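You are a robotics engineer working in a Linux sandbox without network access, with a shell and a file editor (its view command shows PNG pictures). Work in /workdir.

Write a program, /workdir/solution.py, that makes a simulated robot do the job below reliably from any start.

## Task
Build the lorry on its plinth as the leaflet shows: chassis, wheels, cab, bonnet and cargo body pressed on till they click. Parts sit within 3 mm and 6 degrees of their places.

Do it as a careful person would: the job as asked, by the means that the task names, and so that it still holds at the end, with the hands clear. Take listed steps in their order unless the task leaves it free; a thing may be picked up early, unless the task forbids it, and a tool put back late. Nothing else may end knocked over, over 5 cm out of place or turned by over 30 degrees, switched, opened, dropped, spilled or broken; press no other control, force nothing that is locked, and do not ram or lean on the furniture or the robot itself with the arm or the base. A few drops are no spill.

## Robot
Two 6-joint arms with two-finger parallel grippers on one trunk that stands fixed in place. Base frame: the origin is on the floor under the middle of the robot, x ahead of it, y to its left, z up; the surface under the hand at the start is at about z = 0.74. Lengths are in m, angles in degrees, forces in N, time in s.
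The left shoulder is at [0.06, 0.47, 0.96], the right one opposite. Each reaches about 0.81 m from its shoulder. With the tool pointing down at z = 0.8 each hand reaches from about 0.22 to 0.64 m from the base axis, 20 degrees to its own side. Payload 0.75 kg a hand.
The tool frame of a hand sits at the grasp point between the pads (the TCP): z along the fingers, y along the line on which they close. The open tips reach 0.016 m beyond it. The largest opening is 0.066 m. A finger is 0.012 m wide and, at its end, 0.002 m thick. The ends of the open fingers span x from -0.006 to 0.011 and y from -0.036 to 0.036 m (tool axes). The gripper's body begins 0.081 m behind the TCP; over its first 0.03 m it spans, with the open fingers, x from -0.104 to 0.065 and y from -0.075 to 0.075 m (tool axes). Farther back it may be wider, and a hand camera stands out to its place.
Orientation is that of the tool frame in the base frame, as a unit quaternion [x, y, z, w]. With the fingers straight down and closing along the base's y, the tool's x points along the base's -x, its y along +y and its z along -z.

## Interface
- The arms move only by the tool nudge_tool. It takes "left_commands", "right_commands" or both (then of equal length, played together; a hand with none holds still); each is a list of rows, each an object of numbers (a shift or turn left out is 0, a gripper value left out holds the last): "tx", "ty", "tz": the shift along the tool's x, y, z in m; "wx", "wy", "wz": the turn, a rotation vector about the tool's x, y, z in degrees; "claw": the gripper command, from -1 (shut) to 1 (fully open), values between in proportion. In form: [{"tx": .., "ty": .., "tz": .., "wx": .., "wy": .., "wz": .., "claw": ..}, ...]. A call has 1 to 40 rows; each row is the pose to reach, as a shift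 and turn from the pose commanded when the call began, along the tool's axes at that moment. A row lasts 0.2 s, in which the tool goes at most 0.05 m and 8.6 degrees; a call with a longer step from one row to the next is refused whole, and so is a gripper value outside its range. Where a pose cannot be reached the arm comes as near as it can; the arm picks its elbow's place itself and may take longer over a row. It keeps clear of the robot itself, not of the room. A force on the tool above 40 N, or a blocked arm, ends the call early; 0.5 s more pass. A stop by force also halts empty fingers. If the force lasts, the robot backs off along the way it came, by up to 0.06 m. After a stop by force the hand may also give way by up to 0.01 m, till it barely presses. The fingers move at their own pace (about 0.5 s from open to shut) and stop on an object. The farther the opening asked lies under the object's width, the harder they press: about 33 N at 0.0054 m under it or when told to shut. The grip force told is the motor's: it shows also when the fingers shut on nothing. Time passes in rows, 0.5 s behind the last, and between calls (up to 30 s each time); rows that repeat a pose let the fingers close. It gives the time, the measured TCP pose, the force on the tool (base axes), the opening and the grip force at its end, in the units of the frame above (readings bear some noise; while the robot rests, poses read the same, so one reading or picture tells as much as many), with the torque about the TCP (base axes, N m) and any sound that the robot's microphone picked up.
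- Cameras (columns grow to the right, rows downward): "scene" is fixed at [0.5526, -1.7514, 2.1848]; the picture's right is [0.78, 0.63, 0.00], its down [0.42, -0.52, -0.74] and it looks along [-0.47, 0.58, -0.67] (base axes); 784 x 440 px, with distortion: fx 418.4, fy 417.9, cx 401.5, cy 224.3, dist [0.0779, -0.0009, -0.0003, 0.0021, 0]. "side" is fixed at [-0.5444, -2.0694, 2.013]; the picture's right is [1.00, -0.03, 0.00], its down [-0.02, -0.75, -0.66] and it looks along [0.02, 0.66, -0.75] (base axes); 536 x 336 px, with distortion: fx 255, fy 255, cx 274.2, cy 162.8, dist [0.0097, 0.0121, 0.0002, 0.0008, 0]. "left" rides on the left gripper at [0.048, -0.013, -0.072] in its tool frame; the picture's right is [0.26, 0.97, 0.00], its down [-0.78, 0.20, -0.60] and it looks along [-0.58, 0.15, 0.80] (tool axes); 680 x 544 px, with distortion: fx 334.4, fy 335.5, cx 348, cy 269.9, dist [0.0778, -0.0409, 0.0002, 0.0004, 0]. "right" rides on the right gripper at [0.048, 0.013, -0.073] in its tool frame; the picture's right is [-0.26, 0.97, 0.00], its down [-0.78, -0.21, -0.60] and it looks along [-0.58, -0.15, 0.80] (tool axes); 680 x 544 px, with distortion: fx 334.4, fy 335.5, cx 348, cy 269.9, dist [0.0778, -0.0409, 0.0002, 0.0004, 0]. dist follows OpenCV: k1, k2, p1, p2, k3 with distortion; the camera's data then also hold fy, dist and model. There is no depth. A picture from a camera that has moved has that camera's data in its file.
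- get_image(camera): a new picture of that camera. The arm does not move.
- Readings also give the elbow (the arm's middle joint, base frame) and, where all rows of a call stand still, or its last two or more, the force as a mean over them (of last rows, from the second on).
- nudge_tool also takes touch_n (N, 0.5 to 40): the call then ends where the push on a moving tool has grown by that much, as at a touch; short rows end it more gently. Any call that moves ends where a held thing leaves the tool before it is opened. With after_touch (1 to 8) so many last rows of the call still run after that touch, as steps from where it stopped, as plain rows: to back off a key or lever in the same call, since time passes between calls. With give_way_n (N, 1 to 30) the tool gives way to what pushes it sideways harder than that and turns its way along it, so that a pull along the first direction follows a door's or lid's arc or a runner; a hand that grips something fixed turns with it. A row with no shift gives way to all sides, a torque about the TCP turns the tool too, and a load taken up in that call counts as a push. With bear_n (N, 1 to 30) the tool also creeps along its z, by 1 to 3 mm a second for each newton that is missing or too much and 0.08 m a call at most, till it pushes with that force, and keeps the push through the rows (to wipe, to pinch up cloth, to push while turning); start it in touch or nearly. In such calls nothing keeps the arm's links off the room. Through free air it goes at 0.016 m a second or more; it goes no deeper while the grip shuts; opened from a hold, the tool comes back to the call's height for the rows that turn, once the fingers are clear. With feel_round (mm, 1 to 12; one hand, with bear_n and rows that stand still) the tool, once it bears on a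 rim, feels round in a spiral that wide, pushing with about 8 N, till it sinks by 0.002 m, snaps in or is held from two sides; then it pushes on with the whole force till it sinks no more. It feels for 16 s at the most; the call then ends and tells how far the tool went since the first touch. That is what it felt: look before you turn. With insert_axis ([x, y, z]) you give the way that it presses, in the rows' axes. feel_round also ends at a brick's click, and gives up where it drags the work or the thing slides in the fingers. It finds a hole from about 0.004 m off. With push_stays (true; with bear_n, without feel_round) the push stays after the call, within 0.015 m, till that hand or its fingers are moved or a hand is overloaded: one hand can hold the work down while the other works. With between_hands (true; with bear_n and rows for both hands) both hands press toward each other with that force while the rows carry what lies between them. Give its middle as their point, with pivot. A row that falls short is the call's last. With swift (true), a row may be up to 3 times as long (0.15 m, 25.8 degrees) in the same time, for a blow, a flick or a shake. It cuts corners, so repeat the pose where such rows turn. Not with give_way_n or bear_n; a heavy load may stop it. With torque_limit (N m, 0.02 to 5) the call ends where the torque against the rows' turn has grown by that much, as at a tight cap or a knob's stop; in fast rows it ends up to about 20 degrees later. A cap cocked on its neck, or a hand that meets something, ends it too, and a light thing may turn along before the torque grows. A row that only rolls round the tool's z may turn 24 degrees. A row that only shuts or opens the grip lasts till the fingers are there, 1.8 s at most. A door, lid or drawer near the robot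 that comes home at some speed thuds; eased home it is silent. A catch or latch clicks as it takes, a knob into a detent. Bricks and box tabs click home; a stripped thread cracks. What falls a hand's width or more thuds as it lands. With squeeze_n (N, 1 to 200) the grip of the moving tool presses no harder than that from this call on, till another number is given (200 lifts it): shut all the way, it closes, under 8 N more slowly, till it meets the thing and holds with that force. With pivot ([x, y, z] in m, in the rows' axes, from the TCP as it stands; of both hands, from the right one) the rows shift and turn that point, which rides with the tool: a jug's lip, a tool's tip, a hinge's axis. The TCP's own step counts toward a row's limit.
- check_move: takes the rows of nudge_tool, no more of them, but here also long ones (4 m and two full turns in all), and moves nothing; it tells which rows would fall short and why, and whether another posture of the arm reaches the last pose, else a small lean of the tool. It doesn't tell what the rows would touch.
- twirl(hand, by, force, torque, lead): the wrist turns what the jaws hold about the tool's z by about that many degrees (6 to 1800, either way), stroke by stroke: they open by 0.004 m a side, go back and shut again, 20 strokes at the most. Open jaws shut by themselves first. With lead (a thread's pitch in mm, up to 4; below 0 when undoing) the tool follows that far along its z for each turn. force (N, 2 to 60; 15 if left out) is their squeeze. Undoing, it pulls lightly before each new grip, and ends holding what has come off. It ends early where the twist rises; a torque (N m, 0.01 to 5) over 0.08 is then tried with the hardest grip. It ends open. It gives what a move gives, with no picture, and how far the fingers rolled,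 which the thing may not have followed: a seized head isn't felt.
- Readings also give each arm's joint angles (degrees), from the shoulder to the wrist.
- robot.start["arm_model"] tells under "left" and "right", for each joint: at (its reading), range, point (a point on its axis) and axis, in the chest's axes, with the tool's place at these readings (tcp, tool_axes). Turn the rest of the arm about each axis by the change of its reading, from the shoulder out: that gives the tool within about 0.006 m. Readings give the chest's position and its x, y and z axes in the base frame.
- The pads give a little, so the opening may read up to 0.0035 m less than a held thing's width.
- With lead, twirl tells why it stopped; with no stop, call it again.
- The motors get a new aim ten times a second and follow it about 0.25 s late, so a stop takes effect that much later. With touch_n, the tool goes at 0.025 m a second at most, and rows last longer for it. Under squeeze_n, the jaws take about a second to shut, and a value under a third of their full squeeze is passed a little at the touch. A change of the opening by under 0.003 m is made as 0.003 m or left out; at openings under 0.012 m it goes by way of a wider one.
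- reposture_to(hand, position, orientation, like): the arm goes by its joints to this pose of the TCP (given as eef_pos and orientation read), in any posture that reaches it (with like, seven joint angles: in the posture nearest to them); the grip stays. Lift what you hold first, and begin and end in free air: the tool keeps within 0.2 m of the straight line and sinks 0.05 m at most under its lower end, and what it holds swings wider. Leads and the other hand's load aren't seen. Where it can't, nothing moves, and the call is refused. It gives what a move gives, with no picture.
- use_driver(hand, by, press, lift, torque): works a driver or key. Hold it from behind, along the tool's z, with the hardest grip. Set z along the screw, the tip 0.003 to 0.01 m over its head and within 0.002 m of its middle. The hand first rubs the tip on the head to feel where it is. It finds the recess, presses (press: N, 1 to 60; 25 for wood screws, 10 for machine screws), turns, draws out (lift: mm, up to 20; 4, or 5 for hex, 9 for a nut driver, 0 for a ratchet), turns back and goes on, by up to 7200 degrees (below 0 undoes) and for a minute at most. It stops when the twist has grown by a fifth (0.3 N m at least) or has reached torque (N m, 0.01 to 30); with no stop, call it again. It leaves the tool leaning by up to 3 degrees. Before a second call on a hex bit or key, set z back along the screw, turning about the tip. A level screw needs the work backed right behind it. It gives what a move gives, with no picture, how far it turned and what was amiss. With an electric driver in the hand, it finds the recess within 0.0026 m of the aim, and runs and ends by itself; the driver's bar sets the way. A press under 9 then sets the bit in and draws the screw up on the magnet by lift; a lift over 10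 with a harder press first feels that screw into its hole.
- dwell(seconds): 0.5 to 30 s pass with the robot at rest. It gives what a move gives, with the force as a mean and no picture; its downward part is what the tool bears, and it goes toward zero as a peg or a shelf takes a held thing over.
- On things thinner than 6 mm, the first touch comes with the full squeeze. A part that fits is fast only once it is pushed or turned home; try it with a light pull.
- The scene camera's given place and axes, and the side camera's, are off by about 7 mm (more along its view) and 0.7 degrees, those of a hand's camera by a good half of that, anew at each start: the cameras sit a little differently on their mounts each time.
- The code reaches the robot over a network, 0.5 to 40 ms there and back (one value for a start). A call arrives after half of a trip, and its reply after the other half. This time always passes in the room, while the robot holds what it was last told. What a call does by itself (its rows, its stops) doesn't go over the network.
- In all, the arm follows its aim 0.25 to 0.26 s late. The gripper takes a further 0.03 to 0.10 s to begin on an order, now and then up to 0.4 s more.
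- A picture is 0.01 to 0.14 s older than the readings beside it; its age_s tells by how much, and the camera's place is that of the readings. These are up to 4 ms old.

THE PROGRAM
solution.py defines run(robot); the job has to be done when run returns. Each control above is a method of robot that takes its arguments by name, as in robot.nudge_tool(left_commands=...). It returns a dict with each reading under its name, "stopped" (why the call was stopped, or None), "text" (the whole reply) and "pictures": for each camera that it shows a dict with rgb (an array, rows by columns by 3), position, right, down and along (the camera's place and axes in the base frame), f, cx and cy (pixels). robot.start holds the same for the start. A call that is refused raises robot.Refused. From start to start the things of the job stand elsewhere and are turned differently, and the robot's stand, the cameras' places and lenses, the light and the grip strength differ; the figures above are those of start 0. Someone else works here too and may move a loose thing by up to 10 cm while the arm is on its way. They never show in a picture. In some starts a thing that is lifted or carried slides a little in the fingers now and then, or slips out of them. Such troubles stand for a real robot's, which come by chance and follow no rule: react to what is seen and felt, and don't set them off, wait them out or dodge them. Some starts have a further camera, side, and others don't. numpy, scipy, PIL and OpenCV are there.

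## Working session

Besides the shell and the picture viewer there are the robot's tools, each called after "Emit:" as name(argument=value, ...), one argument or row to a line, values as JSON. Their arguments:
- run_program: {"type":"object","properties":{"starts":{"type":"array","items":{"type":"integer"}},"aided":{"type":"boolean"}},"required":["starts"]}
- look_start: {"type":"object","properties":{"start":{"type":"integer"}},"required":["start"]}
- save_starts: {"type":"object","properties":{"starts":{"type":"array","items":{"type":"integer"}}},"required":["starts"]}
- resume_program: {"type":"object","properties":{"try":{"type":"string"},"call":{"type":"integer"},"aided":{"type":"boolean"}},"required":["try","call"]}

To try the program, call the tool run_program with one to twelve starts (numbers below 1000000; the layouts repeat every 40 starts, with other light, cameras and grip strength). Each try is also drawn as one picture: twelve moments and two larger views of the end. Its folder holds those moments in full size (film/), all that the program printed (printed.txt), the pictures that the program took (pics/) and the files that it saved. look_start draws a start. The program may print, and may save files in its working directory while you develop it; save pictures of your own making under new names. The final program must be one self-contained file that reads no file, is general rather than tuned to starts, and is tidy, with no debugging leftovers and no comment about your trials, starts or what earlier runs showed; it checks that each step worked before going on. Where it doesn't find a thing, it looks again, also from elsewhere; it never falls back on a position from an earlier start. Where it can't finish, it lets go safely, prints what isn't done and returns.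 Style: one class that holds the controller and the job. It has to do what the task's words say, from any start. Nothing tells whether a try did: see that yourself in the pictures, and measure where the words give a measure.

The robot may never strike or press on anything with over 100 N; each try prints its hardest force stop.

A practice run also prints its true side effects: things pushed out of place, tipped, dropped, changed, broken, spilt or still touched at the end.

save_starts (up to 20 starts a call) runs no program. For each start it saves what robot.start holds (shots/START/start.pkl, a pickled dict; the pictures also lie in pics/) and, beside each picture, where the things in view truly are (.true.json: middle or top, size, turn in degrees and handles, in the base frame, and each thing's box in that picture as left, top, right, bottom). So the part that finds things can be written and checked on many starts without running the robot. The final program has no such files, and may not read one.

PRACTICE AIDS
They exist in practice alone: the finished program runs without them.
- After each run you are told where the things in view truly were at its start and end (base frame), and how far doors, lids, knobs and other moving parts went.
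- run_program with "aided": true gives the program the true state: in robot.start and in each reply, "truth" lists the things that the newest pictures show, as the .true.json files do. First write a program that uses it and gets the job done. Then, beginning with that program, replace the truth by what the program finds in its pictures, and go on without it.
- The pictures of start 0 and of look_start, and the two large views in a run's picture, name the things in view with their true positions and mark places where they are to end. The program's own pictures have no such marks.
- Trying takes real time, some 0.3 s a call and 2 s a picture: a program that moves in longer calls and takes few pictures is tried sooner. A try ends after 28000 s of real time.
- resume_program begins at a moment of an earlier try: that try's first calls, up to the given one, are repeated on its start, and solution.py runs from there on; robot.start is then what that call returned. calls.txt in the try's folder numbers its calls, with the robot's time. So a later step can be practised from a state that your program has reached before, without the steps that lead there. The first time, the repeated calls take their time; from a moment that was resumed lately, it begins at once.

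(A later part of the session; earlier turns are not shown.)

View /tmp/strip.png

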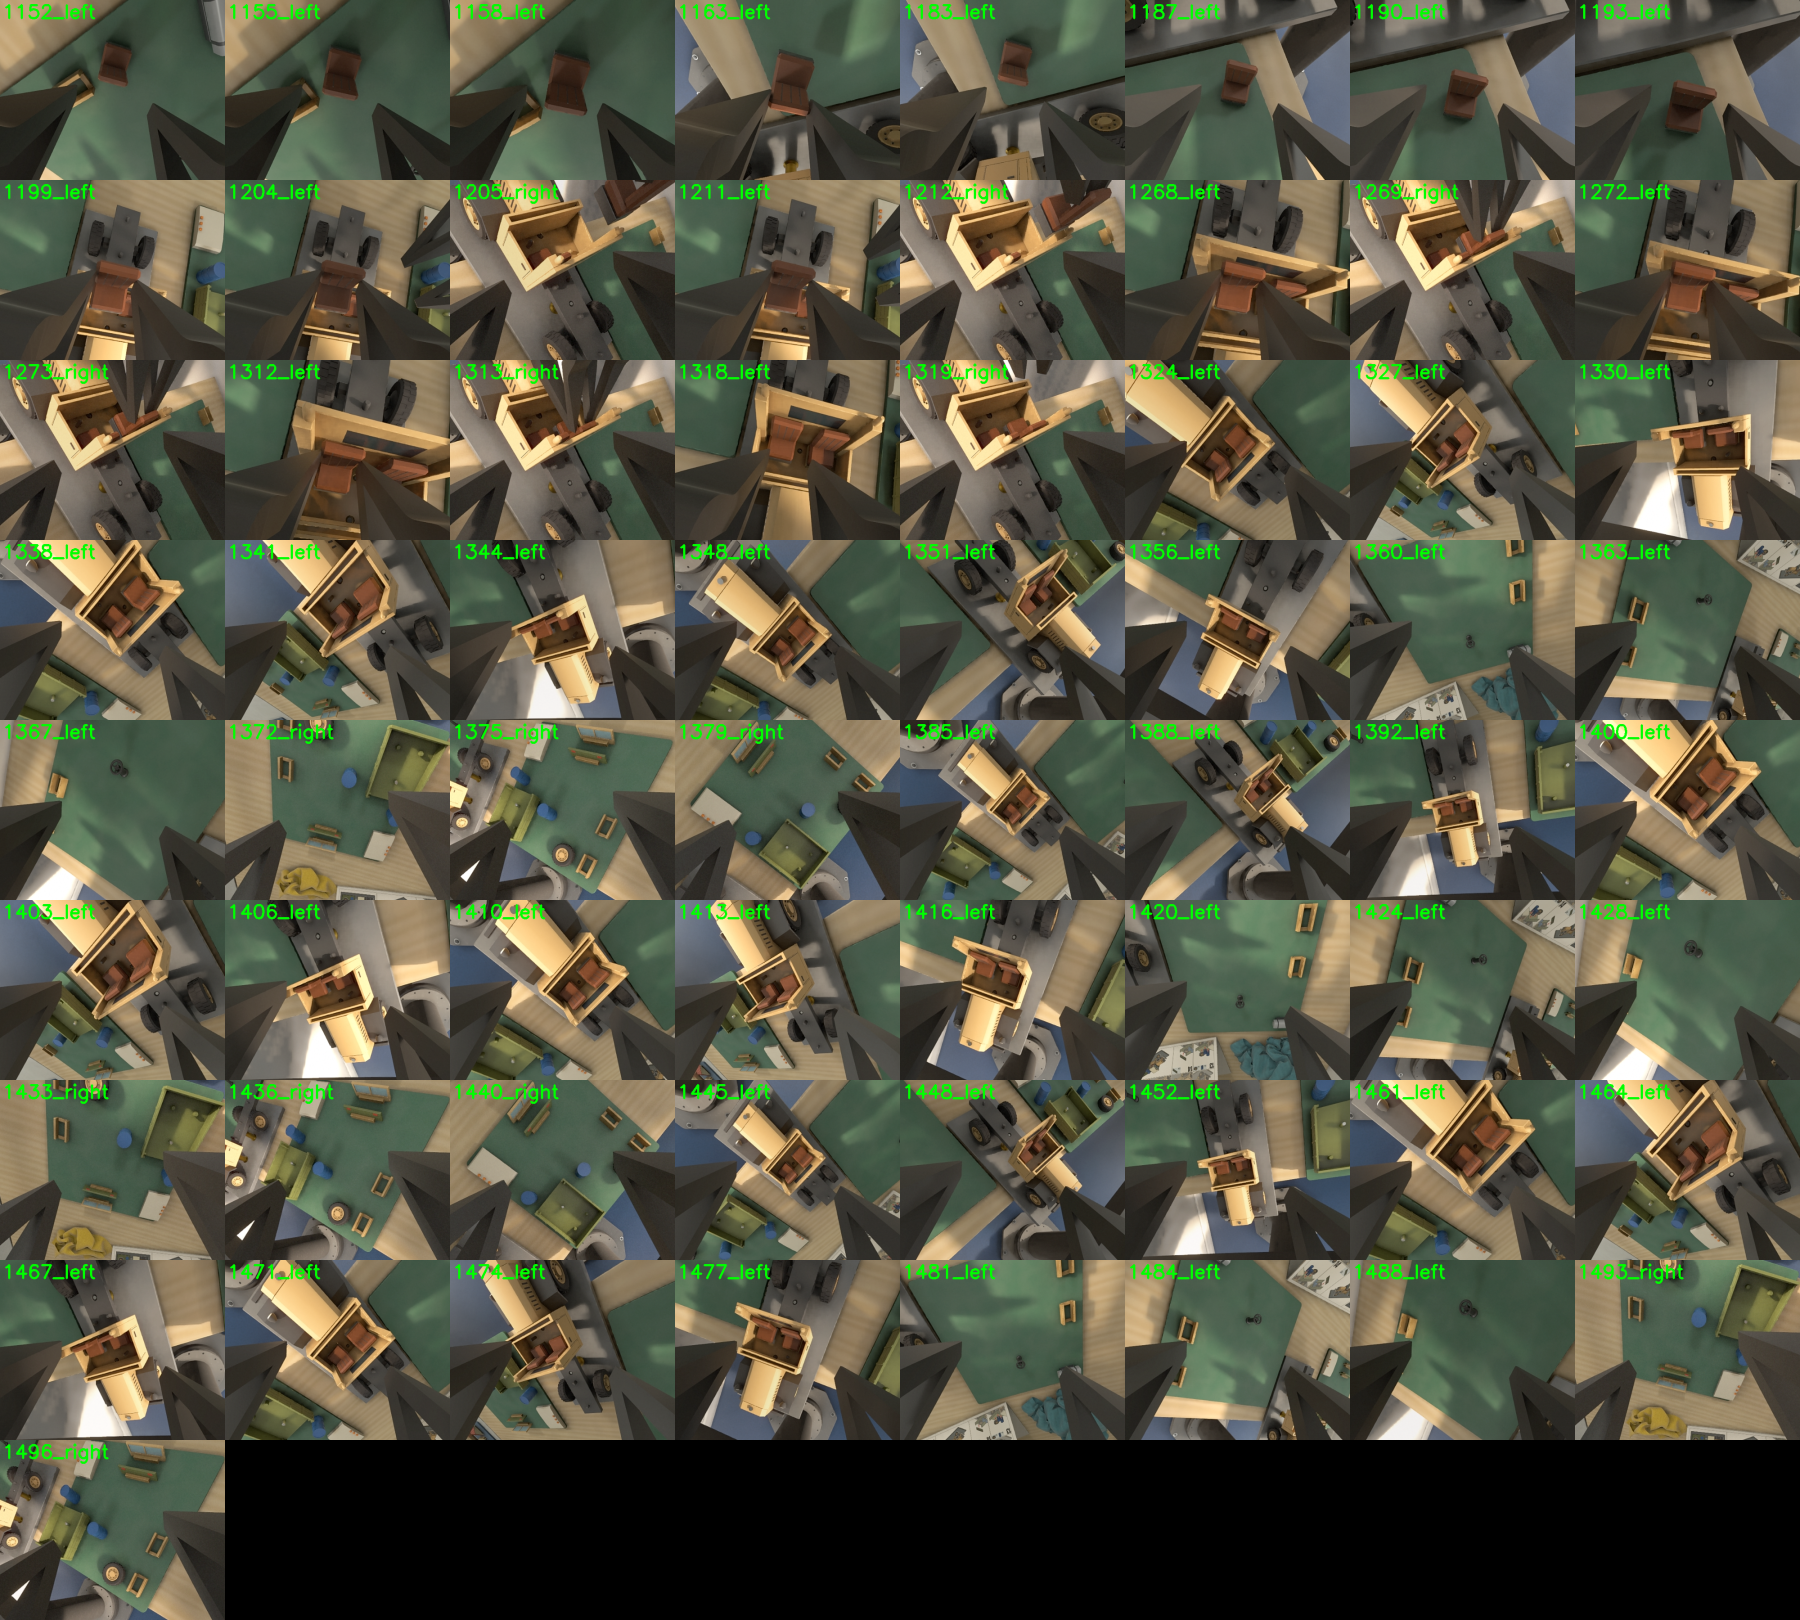

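```bash
cd /workdir && ls -t /tmp/*.py dev/*.py | head -14; grep -l "\.json" /tmp/*.py dev/*.py | head; cat runs/046_start100/pics/1324_left.json; echo; sed -n 1,95p src/e_state.py; sed -n 1,122p src/c_see.py
```

```text
/tmp/t2.py
/tmp/t_sub.py
/tmp/e44.py
/tmp/built.py
/tmp/t_lose.py
/tmp/e3.py
/tmp/e2.py
dev/seatgap.py
/tmp/e1.py
/tmp/seats2.py
/tmp/seats.py
/tmp/pick.py
/tmp/strip.py
/tmp/e8.py
/tmp/l1.py
dev/ba.py
dev/grip1.py
dev/models.py
dev/truth.py
{"position": [0.3242, 0.0971, 1.0159], "right": [0.6124, 0.758, 0.2245], "down": [0.5709, -0.6204, 0.5378], "along": [0.5469, -0.2012, -0.8126], "f": 334.4, "cx": 348.0, "cy": 269.9, "fy": 335.5, "dist": [0.0778, -0.0409, 0.0002, 0.0004, 0], "model": "radial", "age_s": 0.103}


# ---------------------------------------------------------------- the controller and the job

# How far an arm may be off: its joints' zeros, their sag, its camera's seat, and its joints in the present posture.
CALIBRATION = np.radians([1.5, 1, 1, 2.5, 2, 2.5] + [0.01, 0.5, 0.5, 0.3, 0.3, 0.01]
                         + [0.17] * 3 + [0.4] * 3 + [0.12] * 6)
VIEW_NOISE = np.array([0.0003] * 3 + [0.001] * 3)
# How a part slips in the fingers, a slab slides and a part tumbles: millimetres and degrees.
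SLIP, SLIDE, TUMBLE = np.array([[[4, 0.4, 4], [2, 16, 2]], [[10, 10, 0.1], [0.02, 0.02, 3]], [[3, 3, 3], [8, 8, 8]]])
GOOD_FIT = 0.45
WIDE_FIT = ((20, (10, 6, 4)), (9, (3, 2)), (4, (1.4, 1)))
WIDEST_FIT = ((32, (18, 12, 8)),) + WIDE_FIT
FINE_FIT = ((10, (5, 3, 2)), (4, (1.4, 1)))
# Views of the left mat, mirrored for the right one: offset, direction, distance and the wrist's spin.
MAT_VIEWS = [((0, 0, 0), (0.4, 0, -1), 0.44, 0), ((0, 0, 0), (0.3, -0.4, -1), 0.38, 100),
             ((0, 0.02, 0), (0.35, 0.2, -1), 0.38, -100), ((0.07, 0.05, 0), (0.35, 0, -1), 0.29, 0),
             ((-0.07, 0.04, 0), (-0.1, 0, -1), 0.29, 0), ((0, -0.23, 0), (0.35, -0.55, -1), 0.38, 40)]
LARGE = 0.09
# Rounds of a search by colours: how many points of a part count, how many poses are kept and how far they are varied.
SIFTINGS = [(30, 120, 0.12), (60, 60, 0.06), (60, 30, 0.03), (150, 16, 0.015), (150, 12, 0.008)]
HOVER, LIFT, PICK_PLAY, DROP_PLAY, BLOCKED = 0.045, 0.03, 0.005, 0.0, 0.0035
REGRASP_COST, HANDOVER_COST, EASY_MEETING, AWKWARD = 7, 3, 4, 5
# The plinth is towed before the cab covers the chassis, and no nearer than the seats allow. Before these steps:
# how far the left arm may have to stretch to the rear axle, and how far the plinth may come forward of the mats.
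TOWS, NEAREST_STATION = {1: (0.675, 0.08), 4: (0.578, 0.11), 7: (0.578, 0.133)}, 0.38
# Pushing it back: the bumper's edge, the fingers' edge and opening, and how far it can go sideways for each metre.
BUMPER, FINGER_EDGE, PUSHING_WIDTH, SIDEWAYS = (-0.144, 0, 0.0228), np.array([0.0105, 0, 0.0057]), 0.06, 0.13
# Views of one spot: direction, mirrored for the right arm, and the wrist's spin.
SPOT_VIEWS = [((0.35, 0, -1), 0), ((0.2, -0.6, -1), 100), ((-0.1, 0.45, -1), -100)]
# The rising forces of a press and of the hand that braces against it, and the newtons that meet a metre of slip.
CLICK_FORCES, BRACE_FORCES, SLIP_STIFFNESS = (8, 14, 19, 24, 28, 32, 32), (8, 16, 22, 27), 700
# In newtons: the squeeze on a mat's edges, the drag of a mat and of the plinth, and the downward push in towing.
SQUEEZE, DRAGS, BEARING = 17, (7.5, 14), 8
# How far the command may run ahead of a creeping hand: along its way, at the mouth of a hole, and sideways.
LEADS = 0.007, 0.003, 0.007
PARK = np.array([0, -22, 118, 0, 80, 0.0])


class LorryBuilder:
    """Finds the parts with the hand cameras, and fits them one by one in the leaflet's order."""

    def __init__(self, robot):
        self.robot = robot
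        self.forms = {kind: shape(solids) for kind, solids in kit_solids().items()}
        self.forms.update(blade=shape(finger_solids()[:1]), knuckle=shape(finger_solids()[1:], 0.1),
                          hand=shape(hand_solids(), 9),
                          forearm=shape([box(span(45), span(45), (0, 300), 'finger')], 9))
        for name, side in (('left', 1), ('right', -1)):
            self.forms[name + ' mat'] = shape(mat_solids(side))
            self.forms[name + ' stands'] = shape(mat_solids(side)[1:], 9)
        self.platform = shape([box((-400, 180), span(600), (600, 840), 'finger')], 9), np.eye(4)
        self.furniture = [(shape(solids, 9), pose((0.34, 0.32, TABLE))) for solids in furniture_solids()]
        self.table = self.furniture[0]
        self.finger_skin = np.vstack([skin(finger_solids()[:1], 3.5), skin(finger_solids()[1:], 10)])
        self.hand_skin = skin(hand_solids(), 14)
        self.hand_corners = (points := self.hand_balls(0.01)[0])[ConvexHull(points).vertices]
        for kind in PINCHES:
            form = self.forms[kind]
            form.aspects, form.rests, form.grasps = aspects(form), rests(form, kind in ROUND), self.grasps(kind)
        self.covariance = np.diag(np.tile(CALIBRATION, 2) ** 2)
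        self.pokes = downward_turns()
        self.bodies, self.mats, self.parts, self.plinth = [], [], [], None
        self.snaps, self.pops, self.sprung, self.upset, self.undone = 0, 0, np.zeros((2, 3)), False, []
        self.random = np.random.default_rng(0)
        self.scatter = np.vstack([np.zeros(3), self.random.normal(size=(400, 3))])
        self.arms = self.left, self.right = [
            Record(name=name, side=side, slot=slot, calibration=np.zeros(24), mount=camera_mount(side), command=None,
                   lag=np.array([[-0.15, -1.5, -0.45, -0.1, -0.3, -0.2], [0.15, -0.05, 0.4, 0.1, 0.2, 0.2]]),
                   q=PARK, parent=None, claw=1.0, held=None, grip=0.0, adrift=True)
            for name, side, slot in (('left', 1, 0), ('right', -1, 24))]
        for arm in self.arms:
            tools = offering_poses()
            costs = self.awkwardness(arm, tools, 0 * Z) + 8 * (tools[:, 2, 3] - tools[0, 2, 3])
            arm.offers = tools[costs < 6], costs[costs < 6]
        self.read(robot.start)

    # ------------------------------------------------------------ what is known: arms, cameras and bodies

    def read(self, reply):
        self.reply = reply
        for arm in self.arms:
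            turned = Rotation.from_quat(reply[arm.name + '_orientation']).as_matrix()
            arm.reading = pose(reply[arm.name + '_eef_pos'], turned)
            q = fused(arm.side, arm.reading, np.delete(reply[arm.name + '_joint angles'], 2) - JOINT_ZERO)
            self.fade(arm, np.linalg.norm(q - arm.q))
            arm.q, arm.width, arm.force = q, reply[arm.name + '_gripper_width'], np.array(reply[arm.name + '_force'])
        for sound in re.findall(r'heard:.*', reply['text']):
            self.snaps += sound.count('snap') + sound.count('click')
            self.pops += sound.count('pop')
            for body in [part for part in self.parts if part.clicked and 'pop' in sound]:
                self.sprung = [apply(inverse(self.plinth.T) @ self.tool(arm), PINCH_POINT) for arm in self.arms]
                self.shake(body, 0.8, 1)

    def fade(self, arm, degrees):


# ---------------------------------------------------------------- pictures

def tones(rgb):
    """Log brightness and two log colour ratios."""
    return np.log(np.asarray(rgb, np.float32) + 8) @ np.float32([[1 / 3, 1, -0.5], [1 / 3, -1, -0.5], [1 / 3, 0, 1]])


def develop(picture):
    """A picture freed of lens distortion, with its gradients and tones."""
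    K = np.array([[picture['f'], 0, picture['cx']], [0, picture['fy'], picture['cy']], [0, 0, 1.0]])
    size = picture['rgb'].shape[1::-1]
    maps = cv2.initUndistortRectifyMap(K, np.array(picture['dist'], float), None, K, size, cv2.CV_32FC1)
    rgb = cv2.remap(picture['rgb'].astype(np.float32), *maps, cv2.INTER_CUBIC, borderMode=cv2.BORDER_REPLICATE)
    rgb = cv2.GaussianBlur(np.maximum(rgb, 0), (0, 0), 0.6)
    opponent = rgb @ np.float32([[1 / 3, 1.2, -0.5], [1 / 3, -1.2, -0.5], [1 / 3, 0, 1]])
    inside = (maps[0] > 3) & (maps[0] < size[0] - 4) & (maps[1] > 3) & (maps[1] < size[1] - 4)
    return Record(tones=tones(rgb), focal=K.diagonal()[:2], centre=K[:2, 2], size=size, usable=inside,
                  rgb=rgb,  # dev
                  dx=cv2.Sobel(opponent, -1, 1, 0, scale=1 / 8), dy=cv2.Sobel(opponent, -1, 0, 1, scale=1 / 8),
                  cast=np.zeros(3, np.float32))


def pixels(view, points):
    """Where points given in the camera's axes show."""
    return points[..., :2] / np.maximum(points[..., 2:], 1e-4) * view.focal + view.centre


def sight(view, uv):
    return unit(np.concatenate([(uv - view.centre) / view.focal, np.ones(uv.shape[:-1] + (1,))], -1))


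def pixel_grid(low, high, pitch):
    return np.stack(np.meshgrid(*[np.arange(a, b, pitch, float) for a, b in zip(low, high)]), -1).reshape(-1, 2)


def usable(view, uv):
    u, v = np.clip(np.rint(uv[..., 0]), 0, view.size[0] - 1), np.clip(np.rint(uv[..., 1]), 0, view.size[1] - 1)
    return view.usable[v.astype(int), u.astype(int)]


def sample(image, uv):
    grid = uv.reshape(len(uv), -1, 2).astype(np.float32)
    values = cv2.remap(image, grid, None, cv2.INTER_LINEAR, borderMode=cv2.BORDER_REPLICATE)
    return values.reshape(uv.shape[:-1] + (-1,))


def outline(view, items, chosen, pitch=4.0):
    """Points on the visible edges of the chosen items, all posed in the camera's axes, and the paints beside them."""
    found = []
    for index in chosen:
        form, T = items[index]
        eye = form.points + T[:3, 3] @ T[:3, :3]
        facing = (form.faces @ eye[..., None])[..., 0] < 0
        sharp = (form.faces[:, 0] * form.faces[:, 1]).sum(1) < 0.88
        k = np.flatnonzero((facing[:, 0] != facing[:, 1]) | facing[:, 0] & sharp)
        points = apply(T, form.points[k])
        uv = pixels(view, points)
        along = pixels(view, points + form.tangents[k] @ T[:3, :3].T * form.lengths[k, None]) - uv
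        keep = (points[:, 2] > 0.02) & usable(view, uv) & (form.lottery[k] * pitch < np.linalg.norm(along, axis=1))
        found.append((np.full(keep.sum(), index), points[keep], uv[keep], unit(along[keep, ::-1] * [1, -1])))
    item, points, uv, normal = map(np.concatenate, zip(*found))
    hit = cast(items, np.zeros(3), sight(view, np.concatenate([uv, uv - 1.4 * normal, uv + 1.4 * normal])))
    t, paint, facet = hit.t.reshape(3, -1), hit.paint.reshape(3, -1)[1:], hit.normal.reshape(3, -1, 3)[1:]
    distance = np.linalg.norm(points, axis=1)
    differs = (paint[0] != paint[1]) | ((facet[0] * facet[1]).sum(1) < 0.85) | (np.abs(t[1] - t[2]) > 0.008)
    own = hit.item.reshape(3, -1)[1:] == item
    covered = (t[1:] < distance - 0.004) & (~own | (t[1:] < distance - 0.03))
    keep = (t[0] > distance - 0.0004) & differs & own.any(0) & ~covered.any(0)
    return Record(item=item[keep], points=points[keep], uv=uv[keep], normal=normal[keep], paint=paint.T[keep])


def likeness(view, seen, paint, beside):
    """How well tones at an edge fit a paint, from 0 to 1, for all shade and blur; paint -1 stands for anything."""
    bleed = (TONES[beside] - TONES[paint]) * (beside >= 0)[..., None]
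    error = (seen - view.cast - TONES[paint] - 0.2 * bleed) / np.hypot(SPREADS[paint], 0.25 * bleed)
    error[..., 0] = np.maximum(error[..., 0], 0.65 * error[..., 0])
    return np.where(paint < 0, 0.5, (1 + (error * error).sum(-1) / 6) ** -3)


def edge_candidates(view, edges, reach):
    """For each edge point the best few picture edges along its normal: their offsets and merits."""
    offsets = np.arange(-reach - 1, reach + 1.1)
    normal, tangent = edges.normal[:, None], edges.normal[:, None, ::-1] * [1, -1]
    line = edges.uv[:, None] + offsets[:, None] * normal
    dx, dy = (sum(sample(g, line + s * tangent) for s in (-1.3, 0, 1.3)) / 3 for g in (view.dx, view.dy))
    across = np.linalg.norm(dx * normal[..., :1] + dy * normal[..., 1:], axis=2)
    along = np.linalg.norm(dx * tangent[..., :1] + dy * tangent[..., 1:], axis=2)
    before, here, after = across[:, :-2], across[:, 1:-1], across[:, 2:]
    where = offsets[1:-1] + 0.5 * (before - after) / np.minimum(before - 2 * here + after, -1e-6)
    line = line[:, 1:-1]
    peaks = (here > before) & (here >= after) & usable(view, line)
    merit = peaks * here ** 2 / (here ** 2 + 5 + 12 * along[:, 1:-1] ** 2)
    for side in (0, 1):
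        seen = sample(view.tones, line + (4 * side - 2) * normal)
        merit = merit * (0.15 + 0.85 * likeness(view, seen, *edges.paint.T[[side, 1 - side], :, None]))
    best = np.argsort(-merit, axis=1)[:, :2 + reach // 4]
    return np.clip(np.take_along_axis(where, best, 1), -99, 99), np.take_along_axis(merit, best, 1)


def edge_rates(view, edges):
    """How far each edge point moves along its normal, in pixels, for a small motion in the camera's axes."""
    n, p = edges.normal * view.focal, edges.points
    pull = np.c_[n, -(n * p[:, :2]).sum(1) / p[:, 2]] / p[:, 2:]
    return np.c_[pull, np.cross(p, pull)]


def assign(offsets, merits, expected, blur):
    """Soft choice among the candidates: the offset to aim at and the trust in it."""
    weights = merits * np.exp(-0.5 * ((offsets - expected[:, None]) / np.reshape(blur, (-1, 1))) ** 2)
    total = weights.sum(1)
    return (weights * offsets).sum(1) / (total + 1e-12), total / (total + 0.1)


def plausibility(view, paint, strictness=1.0):
    """The log likelihood of a paint at every other pixel."""
    error = (view.tones[::2, ::2].reshape(-1, 3) - view.cast - TONES[paint]) / SPREADS[paint]
    error *= np.float32([1, strictness, strictness])
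    return -3 * np.log1p((error * error).sum(-1) / 6)
```

```bash
cd /workdir && cat dev/py; cat dev/fake.py | head -50; grep -n "seat" src/b_parts.py; grep -n "'seat':" -A3 src/b_parts.py | head -20; grep -n "^PAINTS\|^TONES" -A4 src/*.py | head -20
```

```text
#!/bin/sh
cd /workdir/dev; OMP_NUM_THREADS=1 PYTHONPATH=/workdir/dev:$PYTHONPATH python3 "$@"
"""kinematic stand-in for the robot: checks rows, no pictures"""
import pickle,numpy as np
class Fake:
    def __init__(s,g,start):
        s.g=g; s.start=pickle.load(open(f'/workdir/shots/{start%40}/start.pkl','rb')); s.r={k:v for k,v in s.start.items() if k!='pictures'}; s.t=0; s.calls=0
        s.cmd={h:g['pose'](s.r[h+'_eef_pos'],g['Rotation'].from_quat(s.r[h+'_orientation']).as_matrix()) for h in('left','right')}
    def put(s,h,T):
        g=s.g; s.cmd[h]=T; side=1 if h=='left' else -1; q=g['joints_for'](side,T)
        if np.abs(g['gap'](g['forward'](side,q).tool,T)).max()>1e-3 or q[4]<2: print('  FAKE: unreachable',h,q.round())
        q=q-np.array([0,-.78,0,0,0,0])+np.array([0,.575,.2,.2,.2,0])*g['gravity_load'](side,q); T=g['forward'](side,q).tool
        s.r[h+'_joint angles']=np.insert(q+g['JOINT_ZERO'],2,0); s.r[h+'_eef_pos']=list(T[:3,3]); s.r[h+'_orientation']=list(g['Rotation'].from_matrix(T[:3,:3]).as_quat())
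    def dwell(s,seconds): return s.reply()
    def reply(s): s.calls+=1; return dict(s.r,stopped=None,text='',time=s.t)
    def reposture_to(s,hand,position,orientation,like=None):
        s.put(hand,s.g['pose'](position,s.g['Rotation'].from_quat(orientation).as_matrix())); s.t+=3; return s.reply()
    def nudge_tool(s,left_commands=None,right_commands=None,**o):
        g=s.g
        for h,rows in (('left',left_commands),('right',right_commands)):
            if not rows: continue
            assert len(rows)<=40; T0=P=s.cmd[h]
            for r in rows:
                T=T0@g['step'](np.r_[[r[k] for k in('tx','ty','tz')],np.radians([r[k] for k in('wx','wy','wz')])]); v=g['gap'](P,T); P=T
                assert np.linalg.norm(v[:3])<=0.05 and np.degrees(np.linalg.norm(v[3:]))<=8.6,v
                s.put(h,T); s.r[h+'_gripper_width']=max((r['claw']+1)*0.033,getattr(s,'held',{}).get(h,0))
            n=len(rows)
        s.t+=n*.2+.5; return s.reply()
101:    kit['seat'] = [
142:         ('bonnet', (-96.8, 0, 51.8), 0, 50), ('seat', (-18.9, -20.8, 66.7), 0, 63),
143:         ('seat', (-18.9, 20.8, 66.7), 0, 63), ('steering', (-42.5, -20.9, 66.7), 0, 36),
168:    seat=[((7.5, 0, 38), Y, 24.4, 0), ((5.2, 0, 36), Y, 24.4, 0.6), ((2.4, 0, 34), Y, 24.4, 0.4),
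src/b_parts.py:18:PAINTS = list(PALETTE)
src/b_parts.py:19:TONES, SPREADS = np.array(list(PALETTE.values()), np.float32).reshape(-1, 2, 3).transpose(1, 0, 2)
src/b_parts.py-20-
src/b_parts.py-21-
src/b_parts.py-22-def span(half, middle=0.0):
src/b_parts.py-23-    return middle - half, middle + half
```

```bash
cd /workdir && cat /tmp/t2.py | head -60; echo ------; cat /tmp/t_lose.py | head -30; sed -n 1,20p src/b_parts.py; sed -n 96,110p src/b_parts.py; sed -n 136,156p src/b_parts.py
```

```text
import pickle, time, traceback
np.set_printoptions(precision=1, suppress=True, linewidth=200)
LIMIT = 12
SUBSETS = {}
KNOWN = {0: [0.338, 0.436, 0.99, 0.289, -0.012, 1.015], 1: [0.318, 0.361, 1.042, 0.399, -0.593, 0.937], 2: [0.353, 0.457, 0.99, 0.287, 0.037, 0.95], 3: [0.296, 0.422, 1.044, 0.287, 0.032, 0.95], 4: [0.394, 0.38, 1.005, 0.287, -0.046, 1.061], 5: [0.332, 0.351, 1.034, 0.286, 0.044, 0.95], 6: [0.334, 0.299, 1.028, 0.354, -0.01, 0.984], 7: [0.36, 0.453, 1.079, 0.409, -0.558, 0.938], 8: [0.32, 0.417, 1.03, 0.403, -0.581, 0.94], 9: [0.319, 0.448, 1.01, 0.286, 0.045, 0.95], 10: [0.321, 0.36, 1.007, 0.289, 0.017, 0.951], 11: [0.359, 0.295, 1.022, 0.353, 0.004, 0.98], 12: [0.413, 0.41, 0.996, 0.406, -0.571, 0.941], 13: [0.381, 0.439, 1.038, 0.402, -0.585, 0.938], 14: [0.348, 0.454, 1.045, 0.401, -0.587, 0.937], 15: [0.458, 0.386, 0.984, 0.353, -0.032, 1.03], 16: [0.423, 0.389, 0.981, 0.396, -0.604, 0.987], 17: [0.381, 0.377, 1.025, 0.29, 0.007, 1.007], 18: [0.35, 0.328, 0.981, 0.29, -0.006, 1.003], 19: [0.35, 0.416, 1.077, 0.29, 0.005, 1.04], 20: [0.378, 0.359, 0.998, 0.29, -0.006, 1.056], 21: [0.348, 0.363, 1.007, 0.29, -0.016, 1.019], 22: [0.355, 0.449, 0.997, 0.287, 0.032, 0.95], 23: [0.371, 0.443, 0.976, 0.399, -0.594, 0.938], 24: [0.345, 0.346, 0.999, 0.396, -0.605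, 0.975], 25: [0.371, 0.443, 0.989, 0.29, 0.001, 0.999], 26: [0.393, 0.433, 1.038, 0.399, -0.592, 0.938], 27: [0.442, 0.385, 1.049, 0.29, 0.008, 1.037], 28: [0.396, 0.432, 1.023, 0.287, 0.035, 0.95], 29: [0.307, 0.331, 1.072, 0.289, 0.006, 0.951], 30: [0.358, 0.421, 1.019, 0.4, -0.592, 0.94], 31: [0.348, 0.471, 1.045, 0.289, 0.018, 0.95], 32: [0.368, 0.32, 1.018, 0.35, -0.056, 1.02], 33: [0.364, 0.316, 0.976, 0.399, -0.595, 0.981], 34: [0.334, 0.332, 1.02, 0.288, -0.028, 1.022], 35: [0.296, 0.345, 1.077, 0.394, -0.606, 0.942], 36: [0.444, 0.358, 1.024, 0.391, -0.616, 0.959], 37: [0.26, 0.4, 0.982, 0.41, -0.561, 0.962], 38: [0.401, 0.403, 1.036, 0.353, -0.028, 0.99], 39: [0.342, 0.346, 0.988, 0.29, 0.006, 1.049]}
class Logged:
    def __init__(s, robot, log): s.robot, s.log, s.start, s.Refused, s.n, s.t, s.calls, s.pictures, s.truth, s.last = robot, log, robot.start, robot.Refused, 0, 0, [], {}, {}, []
    def __getattr__(s, name):
        def call(**k):
            r = getattr(s.robot, name)(**k); s.n += 1
            if r.get('truth'): s.last = r['truth'] if isinstance(r['truth'], list) else next((v for v in r['truth'].values() if isinstance(v, list)), [])
            if name == 'get_image':
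                s.pictures[k['camera']] = r['pictures'][k['camera']]
                if 'heard' in r['text']: s.log('  #%d image %s' % (s.n, r['text']))
                return r
            s.t = r.get('time', s.t)
            hands = [h for h in ('left', 'right') if h + '_commands' in k or k.get('hand') == h]
            s.calls.append((s.n, name, k, {a: b for a, b in r.items() if a not in ('pictures', 'truth')}))
            if name == 'dwell' and 'heard' not in r['text']: return r
            if name == 'nudge_tool' and max(len(k.get(h + '_commands', [])) for h in hands) == 1 and 'heard' not in r['text'] and not r['stopped']: return r
            extra = [l for l in r['text'].splitlines() if not l.startswith(('time', 'left', 'right', 'chest'))]
            s.log('  #%d %s %s %s' % (s.n, name[:6], ' '.join('%s n%d %s F%s w%.1f g%.0f' % (h[0], len(k.get(h + '_commands', [])),
                  np.array([k[h + '_commands'][-1][a] * 1e3 for a in ('tx', 'ty', 'tz')]) if h + '_commands' in k else '', np.array(r[h + '_force']), r[h + '_gripper_width'] * 1e3, r[h + '_grip_force']) for h in hands),
                  {a: b for a, b in k.items() if a not in ('left_commands', 'right_commands', 'position', 'orientation', 'like', 'hand')} or '') + ' | '.join(extra))
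            return r
        return call
class Dev(LorryBuilder):
    def __init__(s, robot):
        s.file = open('log.txt', 'w'); s.k = 0; s.tag = 'survey'; s.store = open('views.pkl', 'wb'); s.servo = open('servo.pkl', 'wb')
        super().__init__(Logged(robot, s.write))
    def skips(s, index):
        p = np.r_[s.robot.start['left_eef_pos'], s.robot.start['right_eef_pos']]; k = min(KNOWN, key=lambda k: np.abs(p - KNOWN[k]).max())
        return index not in SUBSETS.get(k, range(20))
    def write(s, text): s.file.write(text + '\n'); s.file.flush()
    def note(s, text, v=None):
        s.write('%5.0f %s: %s %s' % (s.robot.t, s.tag, text, '' if v is None else '%s %s' % (v[:3] * 1e3, np.degrees(v[3:]))))
        if text.startswith(('before', 'crept', 'result')) and s.robot.last:
            out = []
            for b in (s.parts[int(s.tag.split()[0])], s.plinth):
                c = [x for x in s.robot.last if 'centre' in x and b.kind[:4].replace('tank', 'fuel') in x['name'].replace('cab roof', 'roof').replace('cab', 'cab ')]
                if c:
                    x = min(c, key=lambda x: np.linalg.norm(x['centre'] - s.middle(b))); out.append(((s.middle(b) - x['centre']) * 1e3, x.get('tilt')))
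            if len(out) == 2: s.write('        truth: est-true rel. plinth %s tilt %s (plinth %s)' % (out[0][0] - out[1][0], out[0][1], out[1][0]))
    def setback(s, e):
        s.setbacks = getattr(s, 'setbacks', 0) + 1
        s.note('SETBACK %r' % e); s.write(''.join(traceback.format_tb(e.__traceback__)[-4:]) if type(e) is not RuntimeError else '    at ' + '>'.join(f.name for f in traceback.extract_tb(e.__traceback__)))
        if s.setbacks >= LIMIT: raise SystemError('too many setbacks')
    def judge(s, body, fits, margin):
        super().judge(body, fits, margin)
        s.note('judge %s found %s sure %s at %s up %s | ' % (body.kind, body.found, body.sure, s.middle(body) * 1e3, np.round(body.T[2, :3] * 10)) + ' '.join('%.0f(c%.0f s%.2f n%d)' % (f.rating, f.colours, f.score, f.seen) for f in fits))
    def shove(s, slab, goal):
        s.note('shove ' + slab.kind, gap(slab.T, goal)); super().shove(slab, goal); s.note('shoved', gap(goal, slab.T))
    def snapshot(s):
        return dict(bodies=[(b.kind, b.T.copy(), b.found, None if b.parent is None else getattr(b.parent, 'name', None) or [x is b.parent for x in s.bodies].index(True)) for b in s.bodies],
                    cal=[a.calibration.copy() for a in s.arms], reply={k: v for k, v in s.reply.items() if k != 'pictures'}, cov=np.float32(s.covariance.diagonal()))
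    def trace(s, left, aside, load, keenness, stuck): s.traced.append((left * 1e3, np.linalg.norm(aside) * 1e3, load, keenness, stuck, *aside * 1e3))
    def creep(s, *a):
        s.traced = []
        try: super().creep(*a)
        finally:
------
exec(open('/workdir/dev/replay.py').read())
b=state(11)
for i in (0,7,9,15):
    p=b.parts[i]; h=p.T.copy()
    p.T=pose(Z*0.1)@h; b.lose(p); print(i,(p.T-h)[2,3]*1e3,end=' ')
    p.T=pose(Z*0.1)@b.place(i); b.lose(p); print((p.T-b.place(i))[2,3]*1e3)
    p.found=True; b.accept(i)
for i in range(20):
    b.accept(i); print(i,[k for k,p in enumerate(b.parts[:i+1]) if k not in CLICKS and cast(b.items([p]), b.middle(p), Z[None]).item[0] < 0 and np.linalg.norm(b.middle(p)-b.place(min(i+1,19))[:3,3])<0.08])


# ---------------------------------------------------------------- the kit (millimetres; x to the lorry's rear, z up)

# Log brightness and two log colour ratios of each paint, and how much light and shade spread them.
PALETTE = dict(
    mat=(4.5, -0.33, -0.02, 0.45, 0.07, 0.08), wood=(5.1, 0.10, -0.31, 0.35, 0.06, 0.08),
    slate=(4.8, -0.04, 0.03, 0.4, 0.06, 0.07), brass=(4.2, 0.21, -1.05, 0.6, 0.12, 0.35),
    steel=(5.1, -0.02, -0.05, 0.6, 0.08, 0.1), black=(4.25, -0.045, 0.0, 0.45, 0.07, 0.08),
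    hole=(3.5, -0.08, -0.06, 0.45, 0.15, 0.25), tan=(4.95, 0.16, -0.51, 0.45, 0.07, 0.1),
    floor=(4.35, 0.21, -0.56, 0.45, 0.07, 0.12), glass=(4.8, -0.2, 0.13, 0.45, 0.07, 0.12),
    red=(4.6, 0.83, -0.5, 0.45, 0.2, 0.16), grey=(5.0, -0.07, 0.02, 0.4, 0.06, 0.07),
    iron=(4.55, -0.08, 0.01, 0.45, 0.07, 0.08), leather=(4.3, 0.37, -0.46, 0.45, 0.1, 0.12),
    olive=(4.35, -0.085, -0.42, 0.45, 0.06, 0.12), blue=(4.35, -0.41, 0.57, 0.62, 0.15, 0.18),
    cream=(5.35, 0.02, -0.14, 0.35, 0.06, 0.08), amber=(4.85, 0.42, -0.73, 0.45, 0.2, 0.28),
    stand=(4.45, 0.16, -0.52, 0.5, 0.08, 0.13), tyre=(3.95, -0.02, -0.01, 0.45, 0.07, 0.08),
    grille=(4.0, -0.05, -0.18, 0.55, 0.14, 0.2), finger=(3.8, 0.0, -0.02, 0.5, 0.07, 0.09))
PAINTS = list(PALETTE)
TONES, SPREADS = np.array(list(PALETTE.values()), np.float32).reshape(-1, 2, 3).transpose(1, 0, 2)

    rim = rod('y', (9.65, 37), 1.9, 0, 0, 'black')[0]
    kit['steering'] = [
        rod('z', (0, 0), 7.45, 0, 3, 'black'), rod('z', (0, 0), 7.45, 3, 5, 'black', 4.9),
        rod('z', (0, 0), 4.9, 5, 33.5, 'black'), rod('z', (0, 0), 4, 33.5, 36.1, 'black'),
        *[(rim @ turn(Z, angle), rim @ turn(Z, angle + 22.5), 'black') for angle in np.arange(0, 360, 22.5)]]
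    kit['seat'] = [
        box(span(12), span(12.7), (0, 9.7), 'black'),
        prism('y', bevelled(span(12), (9.7, 15.5), 2), -13, 13, 'leather'),
        prism('y', bevelled((5.1, 12), (13, 44), 1.9), -12.2, 12.2, 'leather')]
    kit['windscreen'] = [
        box(span(2), span(42), (0, 38), 'tan'), *mirrored([box(span(2.02), (1.7, 37.9), (15, 35.1), 'glass')])]
    arch = [(-46, 0), (46, 0), (46, 8.2), (42.3, 11.6), (15.1, 13.6), (-15.1, 13.6), (-42.3, 11.6), (-46, 8.2)]
    kit['roof'] = [prism('x', arch, -29, 29, 'cream')]
    kit['roof'] += [box((-28.2, -22.2), span(2.9, y), (12.6, 16), 'amber') for y in (-13, 0, 13)]
    kit['tank'] = [

# The leaflet's steps: part, its place on the plinth, its turn about x there, and the depth to which it engages.
STEPS = [('chassis', (-1.7, 0, 33.8), 0, 9),
         ('wheel', (-99.8, 41.1, 41.4), -90, 12.2), ('wheel', (85.7, 41.1, 41.4), -90, 12.2),
         ('wheel', (-99.8, -41.1, 41.4), 90, 12.2), ('wheel', (85.7, -41.1, 41.4), 90, 12.2),
         ('radiator', (-132, 0, 57.8), 0, 8), ('engine', (-95.9, 0, 57.8), 0, 8), ('cab', (-30.7, 0, 57.8), 0, 8),
         ('bonnet', (-96.8, 0, 51.8), 0, 50), ('seat', (-18.9, -20.8, 66.7), 0, 63),
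         ('seat', (-18.9, 20.8, 66.7), 0, 63), ('steering', (-42.5, -20.9, 66.7), 0, 36),
         ('windscreen', (-56.2, 0, 91.8), 0, 12.5), ('roof', (-30.2, 0, 129.8), 0, 7),
         ('tank', (11.4, 0, 57.8), 0, 14), ('cargo', (85.4, 0, 57.8), 0, 8),
         ('drum', (50.4, 22, 73.7), 0, 10), ('drum', (50.4, -22, 73.7), 0, 10), ('wheel', (105.4, 0, 82.8), 0, 13),
         ('tailgate', (139.7, 0, 73.7), 0, 24)]
# For each step, the step whose part carries it; -1 is the plinth.
CARRIERS = [-1] + [0] * 8 + [7] * 5 + [0] * 2 + [15] * 4
ROAD_WHEELS, CAB, IN_CAB, ROOF = (1, 2, 3, 4), 7, (9, 10, 11), 13
ON_RIGHT_MAT = (3, 4, 12, 13, 15, 16, 17, 18, 19)
FINDING_ORDER = (1, 2, 3, 4, 12, 19, 0, 7, 8, 15, 13, 18, 16, 17, 14, 6, 5, 9, 10, 11)
# The steps whose parts come in a cradle or holder: the place on the mat and the turn about x.
STANDS = {1: ((-118.1, 128.2, 34), -90), 2: ((-28, 128.2, 34), -90), 3: ((-118.1, -128.2, 34), 90),
          4: ((-28, -128.2, 34), 90), 12: ((140.3, -18, 8), 0), 19: ((98.3, -18, 8), 0)}
```

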